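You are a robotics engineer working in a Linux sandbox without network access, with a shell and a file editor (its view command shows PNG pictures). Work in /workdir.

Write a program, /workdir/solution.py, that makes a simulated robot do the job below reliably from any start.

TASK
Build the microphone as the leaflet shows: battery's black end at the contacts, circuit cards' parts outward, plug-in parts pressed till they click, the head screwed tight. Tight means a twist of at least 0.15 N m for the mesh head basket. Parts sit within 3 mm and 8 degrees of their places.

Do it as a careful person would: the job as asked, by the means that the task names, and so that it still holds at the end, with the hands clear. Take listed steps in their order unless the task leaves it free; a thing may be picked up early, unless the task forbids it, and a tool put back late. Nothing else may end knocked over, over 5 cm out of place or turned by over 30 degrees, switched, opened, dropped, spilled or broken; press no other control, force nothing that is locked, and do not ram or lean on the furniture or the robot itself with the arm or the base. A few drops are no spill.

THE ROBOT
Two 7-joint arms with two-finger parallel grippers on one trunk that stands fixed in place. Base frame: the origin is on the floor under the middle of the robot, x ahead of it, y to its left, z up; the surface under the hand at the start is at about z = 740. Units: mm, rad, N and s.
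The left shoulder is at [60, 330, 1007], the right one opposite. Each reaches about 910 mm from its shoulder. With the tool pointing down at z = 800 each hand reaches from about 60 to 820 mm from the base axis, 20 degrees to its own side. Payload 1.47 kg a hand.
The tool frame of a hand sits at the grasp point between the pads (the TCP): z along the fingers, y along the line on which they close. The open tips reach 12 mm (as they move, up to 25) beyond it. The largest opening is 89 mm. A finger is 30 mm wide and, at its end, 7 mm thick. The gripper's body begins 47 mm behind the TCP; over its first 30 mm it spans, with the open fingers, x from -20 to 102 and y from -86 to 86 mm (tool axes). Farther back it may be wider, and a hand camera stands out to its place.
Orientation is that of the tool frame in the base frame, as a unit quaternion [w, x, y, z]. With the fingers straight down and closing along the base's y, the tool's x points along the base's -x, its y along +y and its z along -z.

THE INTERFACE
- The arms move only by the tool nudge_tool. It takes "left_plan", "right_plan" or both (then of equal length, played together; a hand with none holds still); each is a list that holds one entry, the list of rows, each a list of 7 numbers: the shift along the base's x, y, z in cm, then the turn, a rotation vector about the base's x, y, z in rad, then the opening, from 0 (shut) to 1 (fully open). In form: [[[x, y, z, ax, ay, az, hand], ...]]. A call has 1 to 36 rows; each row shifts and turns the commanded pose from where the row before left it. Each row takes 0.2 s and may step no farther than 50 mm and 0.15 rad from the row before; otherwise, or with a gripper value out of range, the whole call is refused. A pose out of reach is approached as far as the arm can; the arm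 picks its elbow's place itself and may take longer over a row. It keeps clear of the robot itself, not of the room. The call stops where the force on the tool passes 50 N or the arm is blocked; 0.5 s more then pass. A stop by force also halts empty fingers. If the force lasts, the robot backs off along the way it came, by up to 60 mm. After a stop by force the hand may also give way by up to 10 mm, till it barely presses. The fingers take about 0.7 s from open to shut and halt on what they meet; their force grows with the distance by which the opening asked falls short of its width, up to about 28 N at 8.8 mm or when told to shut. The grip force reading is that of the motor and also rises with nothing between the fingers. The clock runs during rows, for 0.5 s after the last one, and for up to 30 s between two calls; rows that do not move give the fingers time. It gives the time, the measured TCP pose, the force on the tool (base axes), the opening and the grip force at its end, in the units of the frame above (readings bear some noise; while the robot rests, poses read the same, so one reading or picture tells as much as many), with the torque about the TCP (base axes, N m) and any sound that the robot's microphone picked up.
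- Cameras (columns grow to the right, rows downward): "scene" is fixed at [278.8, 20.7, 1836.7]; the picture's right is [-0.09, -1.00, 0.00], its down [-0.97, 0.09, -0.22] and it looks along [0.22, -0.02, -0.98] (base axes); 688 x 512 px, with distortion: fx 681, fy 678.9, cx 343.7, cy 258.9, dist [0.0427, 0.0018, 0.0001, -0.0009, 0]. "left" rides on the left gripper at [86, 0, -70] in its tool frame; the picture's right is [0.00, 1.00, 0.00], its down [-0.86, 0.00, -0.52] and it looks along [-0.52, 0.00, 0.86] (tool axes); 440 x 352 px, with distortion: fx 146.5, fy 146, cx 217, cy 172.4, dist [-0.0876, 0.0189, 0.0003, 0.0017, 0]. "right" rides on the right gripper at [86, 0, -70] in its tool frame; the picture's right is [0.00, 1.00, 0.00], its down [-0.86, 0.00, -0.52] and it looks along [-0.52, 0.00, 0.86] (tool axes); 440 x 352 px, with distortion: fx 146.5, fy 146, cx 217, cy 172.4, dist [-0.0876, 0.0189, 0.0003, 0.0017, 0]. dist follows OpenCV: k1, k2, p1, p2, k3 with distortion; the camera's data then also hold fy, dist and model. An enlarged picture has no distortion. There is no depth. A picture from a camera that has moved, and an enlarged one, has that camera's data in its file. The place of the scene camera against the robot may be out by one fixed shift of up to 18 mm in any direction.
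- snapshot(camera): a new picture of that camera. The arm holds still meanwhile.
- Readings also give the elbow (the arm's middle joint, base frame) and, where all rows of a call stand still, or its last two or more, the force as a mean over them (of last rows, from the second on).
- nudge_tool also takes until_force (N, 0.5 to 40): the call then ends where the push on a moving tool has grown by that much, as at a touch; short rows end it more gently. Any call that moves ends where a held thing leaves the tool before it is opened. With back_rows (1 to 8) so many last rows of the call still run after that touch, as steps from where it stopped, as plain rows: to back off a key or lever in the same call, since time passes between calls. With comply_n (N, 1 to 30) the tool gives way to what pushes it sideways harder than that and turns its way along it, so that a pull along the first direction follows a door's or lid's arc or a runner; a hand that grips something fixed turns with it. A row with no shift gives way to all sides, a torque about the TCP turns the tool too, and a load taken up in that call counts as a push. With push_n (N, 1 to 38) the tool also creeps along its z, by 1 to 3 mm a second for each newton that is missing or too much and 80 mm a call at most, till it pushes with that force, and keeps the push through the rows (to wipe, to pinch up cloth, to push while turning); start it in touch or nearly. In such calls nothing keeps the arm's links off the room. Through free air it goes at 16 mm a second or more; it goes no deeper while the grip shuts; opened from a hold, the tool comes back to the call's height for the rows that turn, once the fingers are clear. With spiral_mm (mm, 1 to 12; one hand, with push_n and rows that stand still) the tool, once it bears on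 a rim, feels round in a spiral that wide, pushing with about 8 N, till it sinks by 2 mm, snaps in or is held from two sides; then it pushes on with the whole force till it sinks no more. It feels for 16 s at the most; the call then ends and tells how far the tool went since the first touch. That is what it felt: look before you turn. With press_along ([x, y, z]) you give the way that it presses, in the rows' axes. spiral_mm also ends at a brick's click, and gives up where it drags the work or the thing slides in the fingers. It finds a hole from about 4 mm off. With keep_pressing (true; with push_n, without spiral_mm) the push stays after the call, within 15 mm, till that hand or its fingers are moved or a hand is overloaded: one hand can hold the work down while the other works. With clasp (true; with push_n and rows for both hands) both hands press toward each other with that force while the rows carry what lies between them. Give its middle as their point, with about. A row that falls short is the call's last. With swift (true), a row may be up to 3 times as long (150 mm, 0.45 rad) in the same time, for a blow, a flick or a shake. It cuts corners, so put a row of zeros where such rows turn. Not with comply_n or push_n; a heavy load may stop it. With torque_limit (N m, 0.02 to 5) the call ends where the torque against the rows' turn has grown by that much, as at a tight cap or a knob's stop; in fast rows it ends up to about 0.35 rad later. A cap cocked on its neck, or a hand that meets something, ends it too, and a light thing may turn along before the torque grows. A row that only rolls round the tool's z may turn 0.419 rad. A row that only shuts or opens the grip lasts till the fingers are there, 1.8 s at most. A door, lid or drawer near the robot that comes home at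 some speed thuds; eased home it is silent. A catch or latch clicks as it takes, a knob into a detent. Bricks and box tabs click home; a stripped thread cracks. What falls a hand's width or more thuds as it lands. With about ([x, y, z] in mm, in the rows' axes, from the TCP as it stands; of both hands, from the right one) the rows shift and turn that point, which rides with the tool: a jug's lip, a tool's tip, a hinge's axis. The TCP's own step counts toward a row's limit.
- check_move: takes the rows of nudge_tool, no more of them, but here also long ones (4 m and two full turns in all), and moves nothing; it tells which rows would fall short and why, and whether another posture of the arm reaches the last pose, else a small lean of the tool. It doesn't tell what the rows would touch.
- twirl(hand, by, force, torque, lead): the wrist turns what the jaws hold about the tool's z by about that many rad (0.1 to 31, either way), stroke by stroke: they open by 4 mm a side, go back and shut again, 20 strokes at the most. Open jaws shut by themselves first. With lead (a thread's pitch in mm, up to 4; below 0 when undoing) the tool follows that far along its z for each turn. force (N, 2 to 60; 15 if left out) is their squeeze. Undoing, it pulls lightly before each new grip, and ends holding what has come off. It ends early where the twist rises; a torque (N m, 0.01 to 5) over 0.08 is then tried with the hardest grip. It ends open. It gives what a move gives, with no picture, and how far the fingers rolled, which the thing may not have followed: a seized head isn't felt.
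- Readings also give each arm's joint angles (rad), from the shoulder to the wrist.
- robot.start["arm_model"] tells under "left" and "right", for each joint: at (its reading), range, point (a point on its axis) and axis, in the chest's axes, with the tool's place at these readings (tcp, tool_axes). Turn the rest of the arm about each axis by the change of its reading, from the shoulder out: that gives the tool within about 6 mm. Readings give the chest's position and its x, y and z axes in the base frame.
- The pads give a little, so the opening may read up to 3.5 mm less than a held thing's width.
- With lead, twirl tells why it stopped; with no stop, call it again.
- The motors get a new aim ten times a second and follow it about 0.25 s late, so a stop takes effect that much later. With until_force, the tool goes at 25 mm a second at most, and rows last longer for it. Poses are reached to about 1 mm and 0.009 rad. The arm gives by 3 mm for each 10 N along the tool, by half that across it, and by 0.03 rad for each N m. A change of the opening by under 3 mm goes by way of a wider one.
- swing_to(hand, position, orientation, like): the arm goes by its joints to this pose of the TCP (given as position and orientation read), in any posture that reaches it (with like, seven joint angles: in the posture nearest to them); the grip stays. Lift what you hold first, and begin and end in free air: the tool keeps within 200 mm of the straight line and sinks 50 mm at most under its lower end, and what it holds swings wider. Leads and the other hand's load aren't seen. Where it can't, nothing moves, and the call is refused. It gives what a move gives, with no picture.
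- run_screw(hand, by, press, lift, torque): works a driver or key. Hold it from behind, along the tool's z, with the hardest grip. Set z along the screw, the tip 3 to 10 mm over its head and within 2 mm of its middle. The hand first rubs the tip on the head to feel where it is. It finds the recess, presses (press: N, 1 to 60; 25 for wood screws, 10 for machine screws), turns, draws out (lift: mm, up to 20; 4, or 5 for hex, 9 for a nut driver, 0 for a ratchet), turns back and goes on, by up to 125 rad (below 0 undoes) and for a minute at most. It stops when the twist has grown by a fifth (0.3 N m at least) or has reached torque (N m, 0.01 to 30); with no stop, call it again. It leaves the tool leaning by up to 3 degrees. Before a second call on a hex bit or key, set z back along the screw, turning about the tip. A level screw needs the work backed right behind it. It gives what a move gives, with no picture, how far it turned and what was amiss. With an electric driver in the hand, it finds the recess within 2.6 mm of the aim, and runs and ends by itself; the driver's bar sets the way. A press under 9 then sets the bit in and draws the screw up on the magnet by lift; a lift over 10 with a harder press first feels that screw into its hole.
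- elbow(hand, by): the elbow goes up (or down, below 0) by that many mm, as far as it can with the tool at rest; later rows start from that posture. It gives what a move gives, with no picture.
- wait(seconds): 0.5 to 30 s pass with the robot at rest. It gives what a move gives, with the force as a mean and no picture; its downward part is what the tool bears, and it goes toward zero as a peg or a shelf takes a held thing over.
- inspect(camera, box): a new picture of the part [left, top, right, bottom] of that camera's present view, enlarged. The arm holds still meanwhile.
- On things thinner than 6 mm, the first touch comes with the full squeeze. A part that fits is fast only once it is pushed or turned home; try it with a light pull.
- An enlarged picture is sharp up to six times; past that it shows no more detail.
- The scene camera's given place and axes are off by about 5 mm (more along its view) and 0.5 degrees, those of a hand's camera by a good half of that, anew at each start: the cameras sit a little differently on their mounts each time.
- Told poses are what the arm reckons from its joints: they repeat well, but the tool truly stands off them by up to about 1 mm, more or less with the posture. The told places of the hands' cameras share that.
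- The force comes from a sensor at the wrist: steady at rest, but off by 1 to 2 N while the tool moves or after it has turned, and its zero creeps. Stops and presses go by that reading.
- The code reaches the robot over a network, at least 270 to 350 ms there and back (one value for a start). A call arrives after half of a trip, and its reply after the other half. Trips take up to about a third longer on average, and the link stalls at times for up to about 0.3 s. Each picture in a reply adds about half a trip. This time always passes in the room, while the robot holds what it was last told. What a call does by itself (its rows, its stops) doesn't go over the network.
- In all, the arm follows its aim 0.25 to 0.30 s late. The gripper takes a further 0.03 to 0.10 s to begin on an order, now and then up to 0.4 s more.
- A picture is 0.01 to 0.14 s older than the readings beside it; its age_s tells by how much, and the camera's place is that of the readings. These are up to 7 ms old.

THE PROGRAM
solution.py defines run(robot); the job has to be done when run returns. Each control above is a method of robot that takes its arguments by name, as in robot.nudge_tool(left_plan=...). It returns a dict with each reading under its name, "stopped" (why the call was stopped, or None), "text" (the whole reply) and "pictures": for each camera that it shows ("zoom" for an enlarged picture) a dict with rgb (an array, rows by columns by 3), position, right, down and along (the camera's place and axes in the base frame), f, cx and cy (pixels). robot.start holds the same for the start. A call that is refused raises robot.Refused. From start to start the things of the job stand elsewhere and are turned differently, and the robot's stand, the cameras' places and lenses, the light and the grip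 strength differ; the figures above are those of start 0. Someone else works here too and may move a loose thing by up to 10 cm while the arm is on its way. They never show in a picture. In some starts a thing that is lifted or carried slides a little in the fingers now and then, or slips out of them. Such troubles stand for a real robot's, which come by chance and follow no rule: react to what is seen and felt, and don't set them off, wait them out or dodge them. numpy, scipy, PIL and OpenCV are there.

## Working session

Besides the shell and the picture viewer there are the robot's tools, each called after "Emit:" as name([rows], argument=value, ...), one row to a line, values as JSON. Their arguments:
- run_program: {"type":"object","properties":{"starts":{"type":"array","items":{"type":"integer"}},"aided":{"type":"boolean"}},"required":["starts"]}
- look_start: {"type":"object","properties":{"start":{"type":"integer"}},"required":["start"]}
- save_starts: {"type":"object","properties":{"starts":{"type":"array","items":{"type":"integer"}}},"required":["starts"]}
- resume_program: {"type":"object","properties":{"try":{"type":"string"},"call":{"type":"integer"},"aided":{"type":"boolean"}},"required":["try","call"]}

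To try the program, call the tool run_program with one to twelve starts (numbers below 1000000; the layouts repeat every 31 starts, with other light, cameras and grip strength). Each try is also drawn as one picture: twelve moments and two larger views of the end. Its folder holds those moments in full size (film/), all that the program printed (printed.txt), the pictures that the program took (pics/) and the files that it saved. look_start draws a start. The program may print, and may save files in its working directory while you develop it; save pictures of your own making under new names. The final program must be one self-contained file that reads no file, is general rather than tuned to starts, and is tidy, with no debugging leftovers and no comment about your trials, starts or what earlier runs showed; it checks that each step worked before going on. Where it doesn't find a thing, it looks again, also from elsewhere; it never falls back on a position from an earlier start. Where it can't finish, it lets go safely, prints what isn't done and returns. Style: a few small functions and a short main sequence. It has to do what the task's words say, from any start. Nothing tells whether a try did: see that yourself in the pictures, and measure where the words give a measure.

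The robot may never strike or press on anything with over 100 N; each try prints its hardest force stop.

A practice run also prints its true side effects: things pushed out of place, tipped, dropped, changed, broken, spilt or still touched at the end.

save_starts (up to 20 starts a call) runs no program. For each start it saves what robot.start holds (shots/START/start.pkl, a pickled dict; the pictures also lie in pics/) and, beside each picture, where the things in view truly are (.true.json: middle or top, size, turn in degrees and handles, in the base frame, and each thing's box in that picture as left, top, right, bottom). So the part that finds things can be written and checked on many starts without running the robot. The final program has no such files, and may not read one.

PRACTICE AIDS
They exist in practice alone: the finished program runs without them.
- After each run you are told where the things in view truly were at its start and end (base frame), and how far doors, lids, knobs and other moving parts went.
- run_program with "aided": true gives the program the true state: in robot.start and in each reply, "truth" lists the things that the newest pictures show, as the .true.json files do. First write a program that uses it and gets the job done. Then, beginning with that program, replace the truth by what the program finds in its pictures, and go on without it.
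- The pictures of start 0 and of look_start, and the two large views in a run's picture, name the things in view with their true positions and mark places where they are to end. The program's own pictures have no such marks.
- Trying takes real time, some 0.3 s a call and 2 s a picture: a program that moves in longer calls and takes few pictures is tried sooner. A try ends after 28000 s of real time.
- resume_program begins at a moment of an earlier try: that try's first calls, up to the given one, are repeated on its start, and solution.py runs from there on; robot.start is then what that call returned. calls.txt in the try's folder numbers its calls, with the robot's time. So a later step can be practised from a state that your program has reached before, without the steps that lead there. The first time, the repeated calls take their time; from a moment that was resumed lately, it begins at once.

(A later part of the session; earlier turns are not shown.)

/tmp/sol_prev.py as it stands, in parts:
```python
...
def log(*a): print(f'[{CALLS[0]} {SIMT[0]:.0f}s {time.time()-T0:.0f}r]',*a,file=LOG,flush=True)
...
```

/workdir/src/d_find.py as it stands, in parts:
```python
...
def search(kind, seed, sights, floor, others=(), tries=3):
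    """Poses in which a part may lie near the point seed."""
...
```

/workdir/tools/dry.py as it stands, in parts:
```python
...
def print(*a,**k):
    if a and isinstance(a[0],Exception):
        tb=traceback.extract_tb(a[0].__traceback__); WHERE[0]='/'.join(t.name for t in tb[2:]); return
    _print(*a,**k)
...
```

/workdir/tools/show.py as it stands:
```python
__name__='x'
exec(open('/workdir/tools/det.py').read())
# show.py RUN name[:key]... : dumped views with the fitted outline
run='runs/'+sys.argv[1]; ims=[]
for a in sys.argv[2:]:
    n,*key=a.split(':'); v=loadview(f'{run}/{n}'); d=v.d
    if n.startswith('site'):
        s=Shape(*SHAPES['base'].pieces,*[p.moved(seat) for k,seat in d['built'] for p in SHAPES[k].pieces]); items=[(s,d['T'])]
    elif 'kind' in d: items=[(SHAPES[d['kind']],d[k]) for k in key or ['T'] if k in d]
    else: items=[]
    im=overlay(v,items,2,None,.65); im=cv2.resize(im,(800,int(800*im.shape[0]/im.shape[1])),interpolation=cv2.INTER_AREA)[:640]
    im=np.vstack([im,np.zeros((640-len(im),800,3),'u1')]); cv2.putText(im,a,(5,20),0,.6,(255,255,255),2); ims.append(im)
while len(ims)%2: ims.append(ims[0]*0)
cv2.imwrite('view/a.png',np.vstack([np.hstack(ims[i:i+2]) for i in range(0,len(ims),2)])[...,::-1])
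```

```bash
cd /workdir; grep -v "went True\|arrive miss\|relay spot\|survey base\|at part\|examine\| push " runs/030_start21/log.txt | sed -E 's/^\[0 0s //; s/ +/ /g' | awk '/===== card/{n++} n<2' | cut -c1-150 | head -70; ls runs/030_start21/pics | wc -l; ls runs/030_start21/pics | tail -4; tail -3 runs/030_start21/calls.txt | cut -c1-200
```

```text
56r] base found 0.8316624010005852 (647.1,-108.5,748.0) yaw -89.7 z(0.000,-0.001,1.00)
71r] calib left holders 4 (630.4,-110.6,748.9) yaw -90.1 z(0.002,-0.001,1.00) [-2.74 1.79 1.82 0.12 -0.18 -0.11]
84r] calib right base 4 (650.1,-110.7,748.3) yaw -90.0 z(0.000,0.000,1.00) [ 1.51 -0.66 1.94 -0.28 0.02 0.25]
258r] survey battery 0.60 rubber ring 0.80 mute cap 0.93 gain knob 0.73 battery cover 0.98 frame 0.63 tube 0.66 deck 0.35 saddle 0.78 capsule 0.72 bas
267r] ===== battery right 1.3 26.4 [ 0. -9.69 10.76] lean 15 slope 29 46.4
300r] hold 0.73 0.76 0.79 26.4 [0.31 0.12 0.05 0.01 0.15 0.15]
311r] hold 0.72 0.74 0.75 26.4 [ 0.13 -0. -0.08 0.13 0.15 0.02]
311r] refit base [0.77 0.75] [-0.04 0.21 -0.33 0.1 -0.14 -0.09] [-0.26 -0.43 0.1 ] (649.8,-110.9,748.1) yaw -90.1 z(-0.002,-0.002,1.00)
321r] tap 1 height -6.7 [ 0.58 -0.01] [ 0.2 -0.1 -0.4]
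322r] touch: left -0.5 of 6.0 [-0.1 -0.1 -0.5]
322r] pushed: left -0.5 [] [-0.1 -0.1 -0.5] [ 0.58 -0.01 5.53 -0.13 -0.27 -0.19]
328r] SEAT battery [0.73 0.69 0.32 0.7 0.69 0.7 0.7 0.68 0.7 0.7 ] [ 0.32 -0.48 0.36 0.21 0.08 -0.3 ] 
329r] SEATED battery 
333r] ===== rubber ring right 1.1 43.7 [0. 0. 4.] lean 0 slope 1 63.7
356r] hold 0.79 0.82 0.82 44.1 [ 0.14 0.11 -0.02 -0.01 -0.38 0.1 ]
370r] hold 0.84 0.87 0.88 43.2 [ 0.03 0.03 -0.16 0.05 0.66 0.08]
370r] refit base [0.7 0.82] [ 0.16 0.17 -0.02 -0.26 -0.03 -0.16] [-0.2 0.32 -0.12] (649.9,-110.0,747.8) yaw -90.1 z(-0.004,0.001,1.00)
377r] tap 1 height -0.1 [-0.1 0.78] [-0.1 -0.2 0.2]
381r] tap 2 height -0.5 [-0.5 0.38] [ 0.5 -0.2 0.3]
385r] tap 3 height -3.6 [-0.3 0.08] [ 0.9 -0.2 0.7]
387r] touch: left 1.1 of 14.0 [ 2.2 -0.8 2.4]
391r] pushed: left 1.1 [] [ 0. -0.4 5.5] [-0.4 -0.02 1.12 -0.13 -0.02 0.06]
396r] SEAT rubber ring [0.75 0.73 0.25 0.24 0.37 0.75 0.75 0.75 0.75 0.75 0.75 0.75] [-0.26 -0.44 1.06 0.1 0.02 0. ] 
398r] SEATED rubber ring 
402r] ===== mute cap right 1.0 17.8 [0. 0. 7.] lean 0 slope 11 37.8
421r] hold 0.82 0.84 0.88 18.0 [ 0.5 -0.03 0.62 0.13 -0.17 -0.07]
432r] hold 0.87 0.90 0.91 18.0 [ 0.9 0.02 1.08 -0.02 0.73 0.01]
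432r] refit base [0.65 0.76] [ 0.11 -2.07 0.38 -0.03 0.03 -0.07] [-0.09 0.17 0.03] (650.0,-110.3,748.4) yaw -90.1 z(-0.001,0.002,1.00)
441r] tap 1 height -5.6 [-0.28 0.47] [ 0. 0.2 -0.1]
452r] touch: left 1.0 of 7.0 [0.1 0. 0.4]
511r] pushed: left -0.3 ['snap'] [-2. -0.2 3.8] [ 0.37 0.41 -0.33 0.23 0.09 0.33]
523r] SEATED mute cap 
531r] ===== gain knob right 1.5 25.3 [0. 4.3 5.39] lean 15 slope 15 45.3
555r] hold 0.85 0.86 0.86 25.5 [-0.17 0.04 -0.27 -0.09 0.21 0. ]
565r] hold 0.85 0.85 0.84 25.5 [-0.02 0.04 -0.02 -0.02 0.04 0.03]
565r] refit base [0.58 0.6 ] [-0.48 -0.76 0.09 0.1 -0.01 -0.19] [ 0.5 -0.08 -0.14] (650.0,-111.2,748.4) yaw -90.3 z(-0.001,0.000,1.00)
574r] tap 1 height -5.9 [-0.15 0.3 ] [ 0.4 1.4 -0.4]
575r] touch: left 0.6 of 12.0 [ 0.1 1.4 -0.2]
578r] pushed: left 0.6 ['snap'] [-4. 1.2 7.4] [-0.05 0.45 0.58 0.1 0.1 0.16]
582r] SEATED gain knob 
583r] ===== battery cover right 0.5 40.6 [0. 0. 5.] lean 0 slope 1 60.6
601r] hold 0.88 0.88 0.88 40.5 [-0.29 0.14 -0.38 0.17 0.16 0.05]
610r] hold 0.86 0.75 0.75 40.5 [ 0.01 -0.02 -0.02 0.13 0.2 0.04]
611r] refit base [0.69 0.69] [-0.12 1.21 0.05 0.12 -0.03 0.17] [-0.31 -0.4 -0.11] (649.6,-110.3,748.3) yaw -90.1 z(-0.001,-0.002,1.00)
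620r] tap 1 height -6.5 [ 0.05 -0.56] [-0.1 -0.1 -0.1]
621r] touch: left 0.4 of 12.0 [2. 0.5 1. ]
625r] pushed: left 0.4 ['snap'] [-3.8 -1.3 7.6] [ 0.22 -0.2 0.36 -0.14 0.19 0.37]
628r] SEATED battery cover 
632r] ===== frame right 1.1 16 [ 2.7 -0. 61.92] lean 15 slope 15 36
655r] hold 0.71 0.72 0.72 15.9 [ 0.33 0.05 -0.01 0.24 -0.15 0.1 ]
668r] hold 0.78 0.78 0.78 15.9 [ 0.13 -0. -0.14 0.05 -0.06 -0.01]
668r] refit base [0.61 0.59] [ 0.22 0.11 -1.22 -0.41 -0.16 0.17] [-0.12 0.03 0.63] (649.7,-110.2,747.7) yaw -89.9 z(-0.004,0.006,1.00)
678r] tap 1 height -5.5 [ 0.58 -0.41] [-0.2 0. -1.1]
680r] touch: left 1.9 of 12.0 [ 0. -0.1 -0.3]
683r] pushed: left 0.6 ['snap'] [-0.8 -0.8 5.3] [ 0.87 -0.86 0.66 -0.02 0.07 -0.21]
686r] SEATED frame 
688r] ===== card left 1.9 27.8 [ 0. 0.04 53.94] lean 30 slope 32 47.8
716r] hold 0.90 0.90 0.91 27.9 [ 0.54 0.04 0.21 -0.1 1.44 0.07]
724r] hold 0.90 0.90 0.89 27.9 [ 0.06 -0.01 -0.11 -0.02 0.02 0.04]
724r] refit base [0.59 0.64] [ 0.3 0.15 0.62 0.25 0.14 -0.09] [-0.15 -0.43 -0.2 ] (649.9,-110.5,748.1) yaw -90.0 z(-0.001,0.001,1.00)
730r] tap 1 height -5.7 [0.04 0.19] [ 0. 0.1 -0.1]
733r] touch: left -0.4 of 44.0 [-0.1 -0.5 -0.4]
733r] pushed: left -0.4 [] [-0.1 -0.5 -0.4] [ 0.04 -0.21 21.58 -0.3 -0.06 0.12]
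737r] SEAT card [0.85 0.77 0.7 0.62 0.43 0.44 0.42 0.38 0.38 0.34 0.31 0.19] [-0.36 0.37 0.99 -0.29 -0.35 -0.02] 
738r] SEATED card 
470
865_zoom.json
865_zoom.png
873_zoom.json
873_zoom.png
816 1676.0 s nudge_tool
817 1677.4 s nudge_tool
818 1684.1 s nudge_tool
```

```bash
cd /workdir; export OMP_NUM_THREADS=1 OPENBLAS_NUM_THREADS=1; python3 tools/show.py 030_start21 hold_0 touch_0 site_0_0 site_0_1
```

```text
(no output)
```

View /workdir/view/a.png

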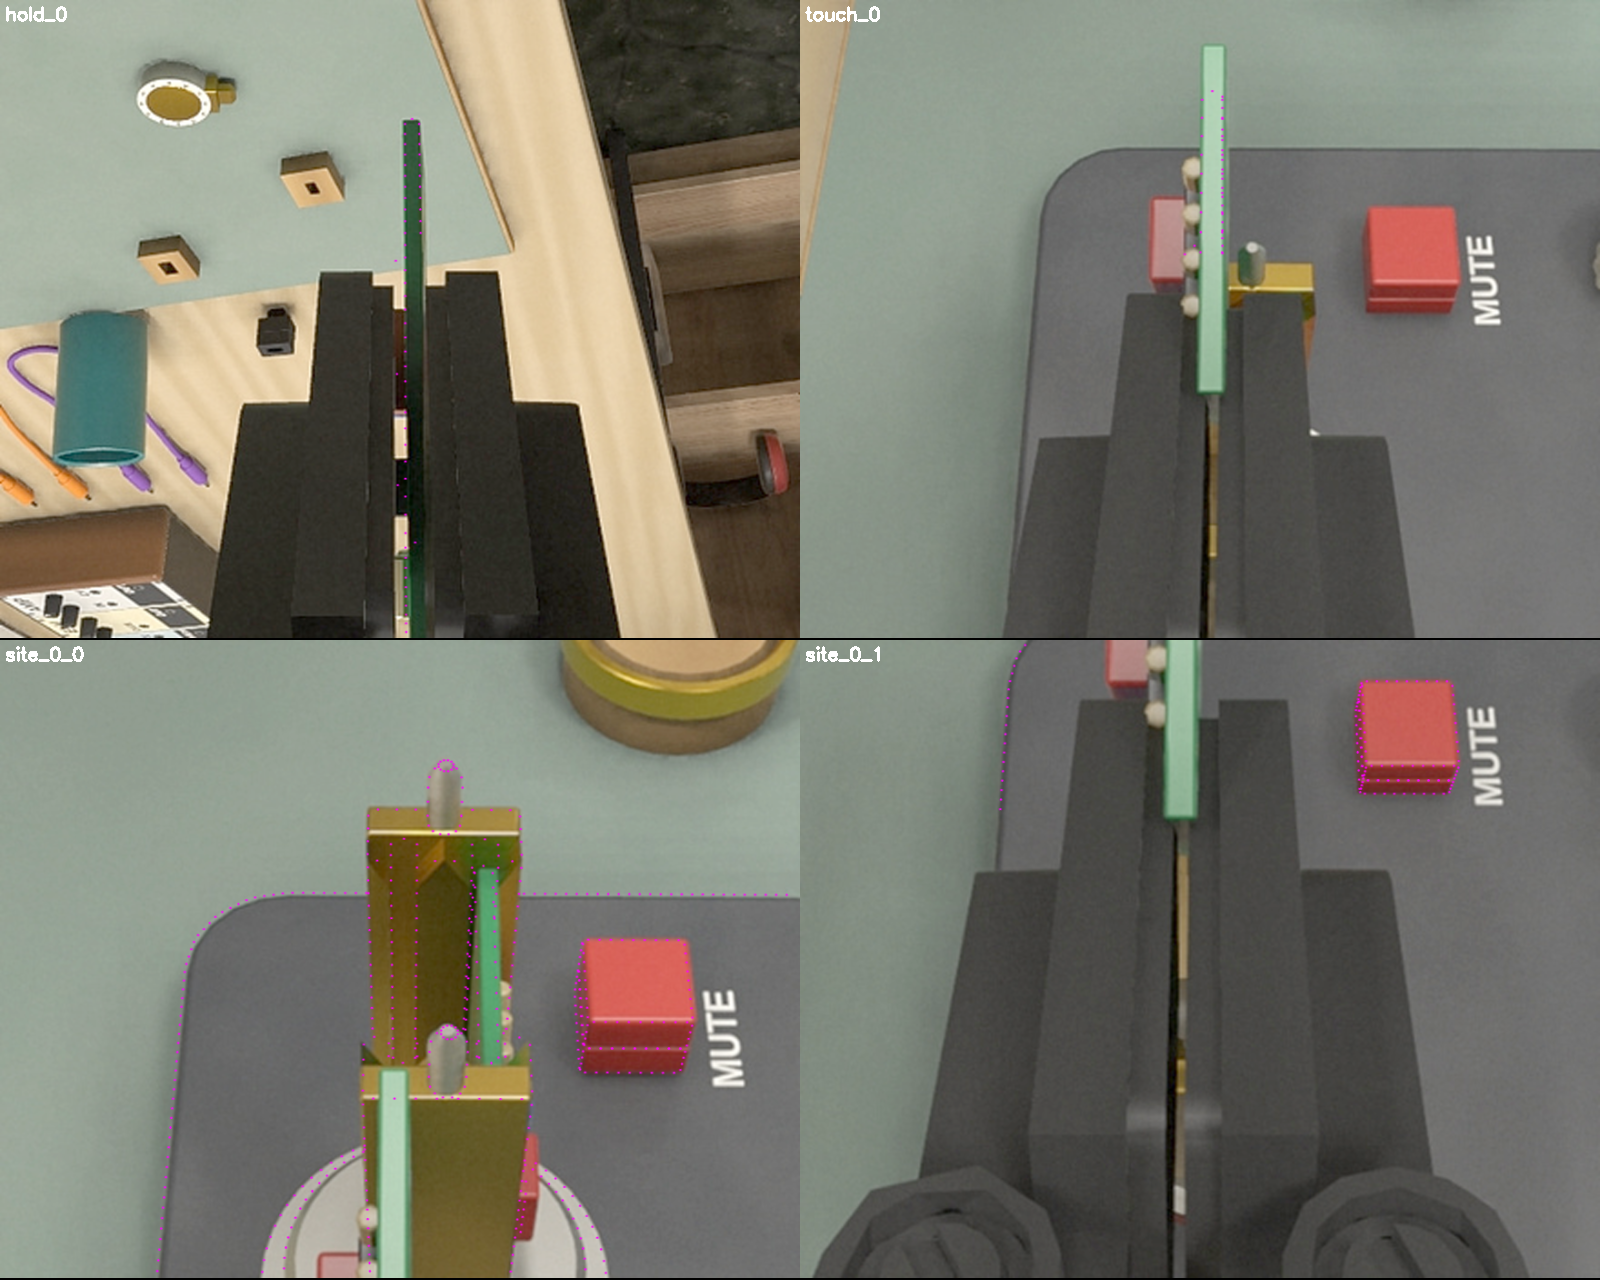

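```bash
cd /workdir; cat > /tmp/taps.py <<'EOF'
import re,glob,sys
import numpy as np
kinds=sys.argv[1].split(','); 
for f in sorted(glob.glob('runs/02[4789]*/log.txt')+glob.glob('runs/03*/log.txt')):
    cur=None; taps=[]; hold=''; ho=''
    for l in open(f):
        m=re.search(r'===== (\D+?) (left|right) \S+ (\S+) .*lean (\d+)',l)
        if m: cur=m.group(1); w=m.group(3); ho=''; lean=m.group(4)
        if 'hand over [' in l and '=====' in l: ho='HO'; w=re.findall(r"'([\d.]+) slope",l)[-1]
        m=re.search(r'\] hold (hidden|[\d.]+)',l)
        if m: hold=m.group(1)
        m=re.search(r'tap (\d+) height (\S+) \[\s*(\S+)\s+(\S+)\s*\]',l)
        if m: taps.append([float(x) for x in m.groups()])
        m=re.search(r'refit base.*yaw (\S+)',l)
        if m: yaw=np.radians(float(m.group(1))); taps=[]
        if 'pushed:' in l and cur in kinds and taps:
            t=np.array(taps); R=np.array([[np.cos(yaw),np.sin(yaw)],[-np.sin(yaw),np.cos(yaw)]]); xy=t[:,2:]@R.T
            ok=t[-1,1]<min(t[:,1].max()-2.9,-2.9) or t[-1,1]<-5
            near=np.abs(xy[:-1,0]-xy[-1,0]).min() if len(t)>1 else 9
            if len(t)>int(sys.argv[2]): print(f[5:-8],cur,'w',w,ho,'hold',hold,'n',len(t),'OK' if ok else 'FAIL','last',xy[-1].round(1),'h %.1f rim %.1f'%(t[-1,1],t[:,1].max()),'nearest miss dx %.2f'%near,'xr',xy[:,0].min().round(1),xy[:,0].max().round(1))
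            else: print('(%s %s%s)'%(w,ho,'' if ok else 'F'),end='')
            taps=[]
EOF
python3 /tmp/taps.py card 1 | cut -c1-260
```

```text
(27.8 )027_start11 card w 2.0 HO hold 0.91 n 7 OK last [ 0.2 -0.5] h -6.9 rim 0.2 nearest miss dx 0.25 xr 0.2 2.2
(2 )027_start13 card w 2  hold hidden n 2 OK last [-0.9  0. ] h -6.7 rim 1.9 nearest miss dx 0.64 xr -1.6 -0.9
027_start17 card w 2  hold 0.76 n 4 OK last [0.8 0.6] h -6.6 rim 1.9 nearest miss dx 0.96 xr -0.4 0.8
027_start17 card w 2  hold 0.83 n 3 OK last [ 0.8 -0.1] h -6.3 rim 1.9 nearest miss dx 0.58 xr -0.4 0.8
027_start5 card w 2.0 HO hold 0.86 n 2 OK last [1.6 0.1] h -6.2 rim -1.4 nearest miss dx 1.96 xr -0.4 1.6
(27.8 )(2 )(2 )(2 )028_start12 card w 2  hold 0.84 n 2 OK last [ 0.2 -1.1] h -7.0 rim 0.6 nearest miss dx 0.68 xr 0.2 0.9
(2 )(2 )(2 )(2 )028_start4 card w 2  hold 0.94 n 25 FAIL last [-2.3  1. ] h -0.4 rim -0.4 nearest miss dx 0.20 xr -2.7 0.4
(2 )(2 )(27.8 )(2 )(2 )(27.8 )(2 )(2 )029_start16 card w 2.0 HO hold hidden n 2 OK last [-0.9  0.2] h -6.3 rim 3.7 nearest miss dx 0.80 xr -0.9 -0.1
(2 )029_start18 card w 2  hold 0.90 n 10 OK last [-0.6 -0.3] h -6.8 rim 0.2 nearest miss dx 0.01 xr -1.9 0.8
(27.8 )(2 )(2 )029_start6 card w 2.0 HO hold 0.79 n 2 OK last [-0.7  1. ] h -6.0 rim -1.4 nearest miss dx 1.65 xr -0.7 1.0
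029_start7 card w 2  hold hidden n 3 OK last [-0.8 -0.4] h -6.1 rim -0.7 nearest miss dx 0.65 xr -1.4 2.0
(2 )(2 )(2 )030_start19 card w 2  hold hidden n 2 OK last [ 0.2 -0.8] h -5.6 rim 2.0 nearest miss dx 0.72 xr -0.5 0.2
030_start19 card w 2  hold 0.73 n 11 OK last [-0.6  0.8] h -6.9 rim -1.7 nearest miss dx 0.15 xr -0.6 1.4
(2 F)(2 )(27.8 )030_start21 card w 2.0 HO hold 0.69 n 25 FAIL last [-0.6 -0.1] h 1.3 rim 1.9 nearest miss dx 0.01 xr -0.7 1.6
030_start21 card w 2.0 HO hold 0.65 n 25 FAIL last [-0.6  0.4] h -2.1 rim -1.6 nearest miss dx 0.00 xr -0.6 1.7
030_start21 card w 2.0 HO hold 0.69 n 25 FAIL last [-1.1  0.8] h -1.7 rim -1.1 nearest miss dx 0.17 xr -2.0 1.5
030_start21 card w 2.0 HO hold 0.85 n 25 FAIL last [-2.3  0.2] h -0.7 rim -0.4 nearest miss dx 0.03 xr -2.3 0.9
(2.0 HO)(2.0 HOF)(2.0 HO)(2.0 HO)(2.0 HO)(2.0 HO)(2.0 HO)(2.0 HO)030_start22 card w 2  hold 0.79 n 2 OK last [ 0.9 -0.1] h -5.9 rim -1.9 nearest miss dx 1.33 xr -0.4 0.9
(2 )030_start23 card w 2  hold hidden n 15 OK last [-0.8 -0.3] h -5.1 rim -0.1 nearest miss dx 0.86 xr -0.8 2.1
030_start23 card w 2.0 HO hold 0.77 n 12 OK last [-0.2 -0.4] h -6.1 rim -0.2 nearest miss dx 0.09 xr -0.2 2.1
030_start24 card w 2  hold 0.74 n 11 OK last [-2.   0.4] h -5.9 rim 5.2 nearest miss dx 0.62 xr -2.0 0.3
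030_start24 card w 2  hold hidden n 25 FAIL last [ 1.6 -1.3] h 3.1 rim 3.4 nearest miss dx 0.07 xr -1.0 2.4
030_start24 card w 2  hold hidden n 25 FAIL last [ 0.8 -0.2] h -0.2 rim -0.1 nearest miss dx 0.01 xr -1.3 2.2
030_start24 card w 2  hold hidden n 25 FAIL last [ 0.8 -1.6] h -1.7 rim -1.3 nearest miss dx 0.08 xr -2.1 2.0
```

```bash
cd /workdir; awk '/===== hand over/{n++} n>=2' runs/030_start21/log.txt | grep -v "went True\|arrive miss\|relay spot\|survey base\|at part" | awk '!/ tap / || (++m%12==1) || / tap 1 /' | sed -E 's/^\[0 0s //; s/ +/ /g' | cut -c1-150 | head -44; awk '/===== card/{n++} n>=3' runs/030_start24/log.txt | grep -v "went True\|arrive miss\|relay spot\|survey base\|at part" | sed -E 's/^\[0 0s //; s/ +/ /g' | cut -c1-150 | sed -n 6,24p
```

```text
1199r] ===== hand over ['2.0 slope 45', '2.0 slope 40']
1208r] hand over [-0.02 -0.33 0.92 -0. -0. 0. ] (0.7735838158231871, 259.645868028353)
1224r] hold 0.83 0.83 0.84 2.1 [-0.18 -0.04 -0.08 -0.45 -0.24 -0.03]
1232r] hold 0.85 0.85 0.86 2.1 [-0.07 0.09 -0.02 0.04 -0.12 -0.09]
1233r] refit base [0.66 0.69] [-0.43 -0.61 -0.75 0.24 0.1 0.16] [ 0.35 -0.61 -0.12] (650.0,-112.1,748.4) yaw -90.0 z(0.000,-0.000,1.00)
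1241r] tap 1 height -0.7 [-0.37 0.3 ] [ 0.1 -0.2 0.7]
1278r] tap 13 height -0.8 [-0.68 0.78] [ 0.1 -0.1 0.6]
1320r] tap 25 height -0.7 [0.17 2.31] [0. 0. 1.]
1323r] touch: left 31.2 of 32.0 [0.4 0.3 0.5]
1347r] push 10 {'spiral_mm': 3} [0.5 0.8 7.7]
1347r] pushed: left 27.8 [] [0.5 0.8 7.7] [ 0.06 0.71 61.78 -0.65 -0.54 -2.25]
1356r] SETBACK the card does not go in
1363r] hold 0.69 0.59 0.58 2.1 [ 0. 0.05 -0. 0.06 0. 0.07]
1363r] refit base [0.65 0.67] [-0.11 1.02 0.96 0.02 -0.06 0.1 ] [ 0.3 -0.09 0.16] (650.2,-111.1,749.5) yaw -90.0 z(-0.000,-0.001,1.00)
1374r] tap 1 height -5.4 [-0.1 0.08] [0. 0.2 1.1]
1375r] touch: left 26.5 of 32.0 [-0.3 0.1 1.1]
1406r] push 10 {'spiral_mm': 3} [0.1 3.9 8.2]
1406r] pushed: left 23.8 [] [0.1 3.9 8.2] [ 1.62 0.78 57.84 -0.34 -0.46 1.98]
1410r] SETBACK the card does not go in
1416r] hold 0.60 0.71 0.71 2.1 [-2.58 -0.02 -0.78 0.03 -3.93 0.12]
1417r] refit base [0.64 0.69] [-0.75 0.39 -0.62 0.05 -0.01 0.09] [ 0.38 -0.09 -0.34] (649.8,-110.8,748.5) yaw -90.0 z(-0.000,-0.002,1.00)
1427r] tap 1 height -4.4 [-0.34 0.29] [-0.1 -0.1 0.5]
1429r] touch: left 27.5 of 32.0 [-0.2 0.4 0.6]
1456r] push 10 {'spiral_mm': 3} [-0.2 1.9 7.5]
1456r] pushed: left 24.7 [] [-0.2 1.9 7.5] [ 1.14 1.09 58.66 -0.83 -0.8 1.91]
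1460r] SETBACK the card does not go in
1465r] ===== hand over ['2.0 slope 36', '2.0 slope 40']
1475r] hand over [ 0.84 -0.3 -0.03 -0. 0. -0. ] (0.6415712531520216, 118.76029931941054)
1488r] hold 0.65 0.85 0.87 2.1 [-3.36 0.24 -0.68 -0.25 -6.95 0.3 ]
1496r] hold 0.85 0.82 0.88 2.1 [-0.02 0.04 -0.02 -0.02 -0.06 -0.16]
1496r] refit base [0.67 0.68] [ 0.57 -0.19 0.65 -0.12 -0.04 -0.13] [ 0. 0.02 -0.31] (650.4,-111.0,748.9) yaw -90.1 z(-0.000,0.001,1.00)
1504r] tap 1 height -6.0 [-0.08 0.03] [-0.1 0.1 0. ]
1505r] touch: left 23.3 of 32.0 [0.3 0. 0.3]
1527r] push 10 {'spiral_mm': 3} [-0.1 -1.7 8.1]
1527r] pushed: left 21.4 [] [-0.1 -1.7 8.1] [ 1.44 0.98 55.44 0.29 -0.83 -1.97]
1531r] SETBACK the card does not go in
1537r] hold 0.87 0.81 0.83 2.1 [ 0.37 0.14 0.02 -0.14 0.48 -0.13]
1538r] refit base [0.66 0.66] [ 0.14 0.2 -0.41 -0. -0.01 -0.04] [ 0.11 -0.01 -0.32] (650.6,-110.8,748.1) yaw -90.1 z(0.000,0.001,1.00)
1544r] tap 1 height -6.2 [0.07 0.55] [-0.1 0.2 0.1]
1545r] touch: left 22.5 of 32.0 [0.3 0. 0.6]
1567r] push 10 {'spiral_mm': 3} [0. 2.8 7.8]
1567r] pushed: left 20.9 [] [0. 2.8 7.8] [ 0.16 0.94 54.85 0.67 -0.22 0.41]
1572r] SETBACK the card does not go in
1579r] hold 0.84 0.85 0.86 2.1 [ 0.58 0.12 0.06 -0.11 0.83 -0.17]
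1547r] hold 0.70 0.75 0.77 2.1 [-0.39 0.23 -0.15 0.01 -0.45 0.22]
1554r] hold 0.66 0.76 0.78 2.1 [-0.01 0.18 -5.53 -0.19 2.97 0.09]
1554r] refit base [0.59 0.59] [-0.9 2.91 -4.73 -0. 0.17 -0.17] [-0.12 0.03 -0.89] (626.4,-169.2,743.0) yaw 116.8 z(0.004,0.002,1.00)
1558r] SETBACK the right hand did not get to its place: stopped in row 2 (right hand): the force on the tool changed by as much as was asked; the comm
1565r] hold 0.76 0.80 0.80 2.1 [ 0.05 0.02 -0.08 0.02 0.19 0.03]
1566r] refit base [0.55 0.55] [ 0.25 0.29 -0.65 0.09 0.01 0.16] [-0.62 0.1 -0.68] (626.0,-168.8,741.7) yaw 116.9 z(0.004,0.000,1.00)
1570r] SETBACK the right hand did not get to its place: stopped in row 2 (right hand): the force on the tool changed by as much as was asked; the comm
1577r] hold 0.75 0.77 0.77 2.1 [-0.01 0.01 -0.1 0.06 0.1 -0.06]
1578r] refit base [0.53 0.48] [ 0.73 -0.57 2.21 -0.06 -0.01 0.21] [-0.75 0.12 -0.71] (626.0,-169.2,743.2) yaw 117.1 z(0.004,0.002,1.00)
1580r] SETBACK the right hand did not get to its place: stopped in row 2 (right hand): the force on the tool changed by as much as was asked; the comm
1583r] ===== hand over ['2.0 slope 18', '16.1 slope 75']
1601r] hand over [ 1.13 -0.39 1.1 0. 0. 0. ] (0.16741914579321437, 295.72180442336924)
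1617r] hold 0.13 0.34 0.32 16.1 [ 9.16 -0.44 -12.89 0.11 -64.79 -0.17]
1622r] ===== put away card
1635r] SETBACK the card slipped out of the fingers
1690r] survey card 0.63 tube 0.41 deck 0.50 saddle 0.70 capsule 0.64 basket 0.49
1690r] ===== card right 11.2 16.1 [ 0.4 -8.41 19.1 ] lean 60 slope 29 36.1
1711r] examine card ['3674/0.55', '3674/0.55'] 6 sup 0.62 (541.0,28.5,742.5) yaw 114.1 z(-0.913,-0.408,0.02) [ 2.72 1.55 -6.84 0.5 0.6 0. ]
```

```bash
cd /workdir; ls; wc -l src/*; cat build.sh; cat dev/exp2.py
```

```text
__pycache__
build.sh
dev
log.txt
pics
runs
shots
solution.py
src
start0
tools
view
worlds
   244 src/a_geometry.py
   192 src/b_shapes.py
   187 src/c_fit.py
   317 src/d_find.py
   132 src/e_arm.py
   310 src/f_hand.py
   227 src/g_plan.py
   225 src/h_bench.py
   632 src/i_job.py
  2466 total
#!/bin/bash
# build.sh FILE... : sources, the recorder and the given development files make solution.py; without files, the final program
cd /workdir
if [ $# -gt 0 ]; then cat src/*.py dev/rec.py "$@" > solution.py; else cat src/*.py | grep -v '#DEV' > solution.py; fi
python3 -m py_compile solution.py
def run(robot):
    robot=Rec(robot); done=0; bench=None
    try:
        if RESUME: bench,first=load_state(robot,RESUME)
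        else:
            START[0]={k:v for k,v in robot.start.items() if k!='truth'}; bench,first=Bench(robot),0
            persist(bench,prepare)
        for k,step in list(enumerate(STEPS))[first:UPTO]:
            save_state(bench,k); build(bench,step); done=k+1
    except Exception as e: log(traceback.format_exc()[-1500:]); print('FAILED',repr(e)[:200])
    try: persist(bench,withdraw)
    except Exception as e: log(traceback.format_exc()[-1500:]); print('WITHDRAW FAILED',repr(e)[:200])
    print('done',done,'calls',CALLS[0],'sim',SIMT[0],'real',round(time.time()-T0),'cpu',round(time.process_time()))
RESUME=None; UPTO=15; TRIES=18
```

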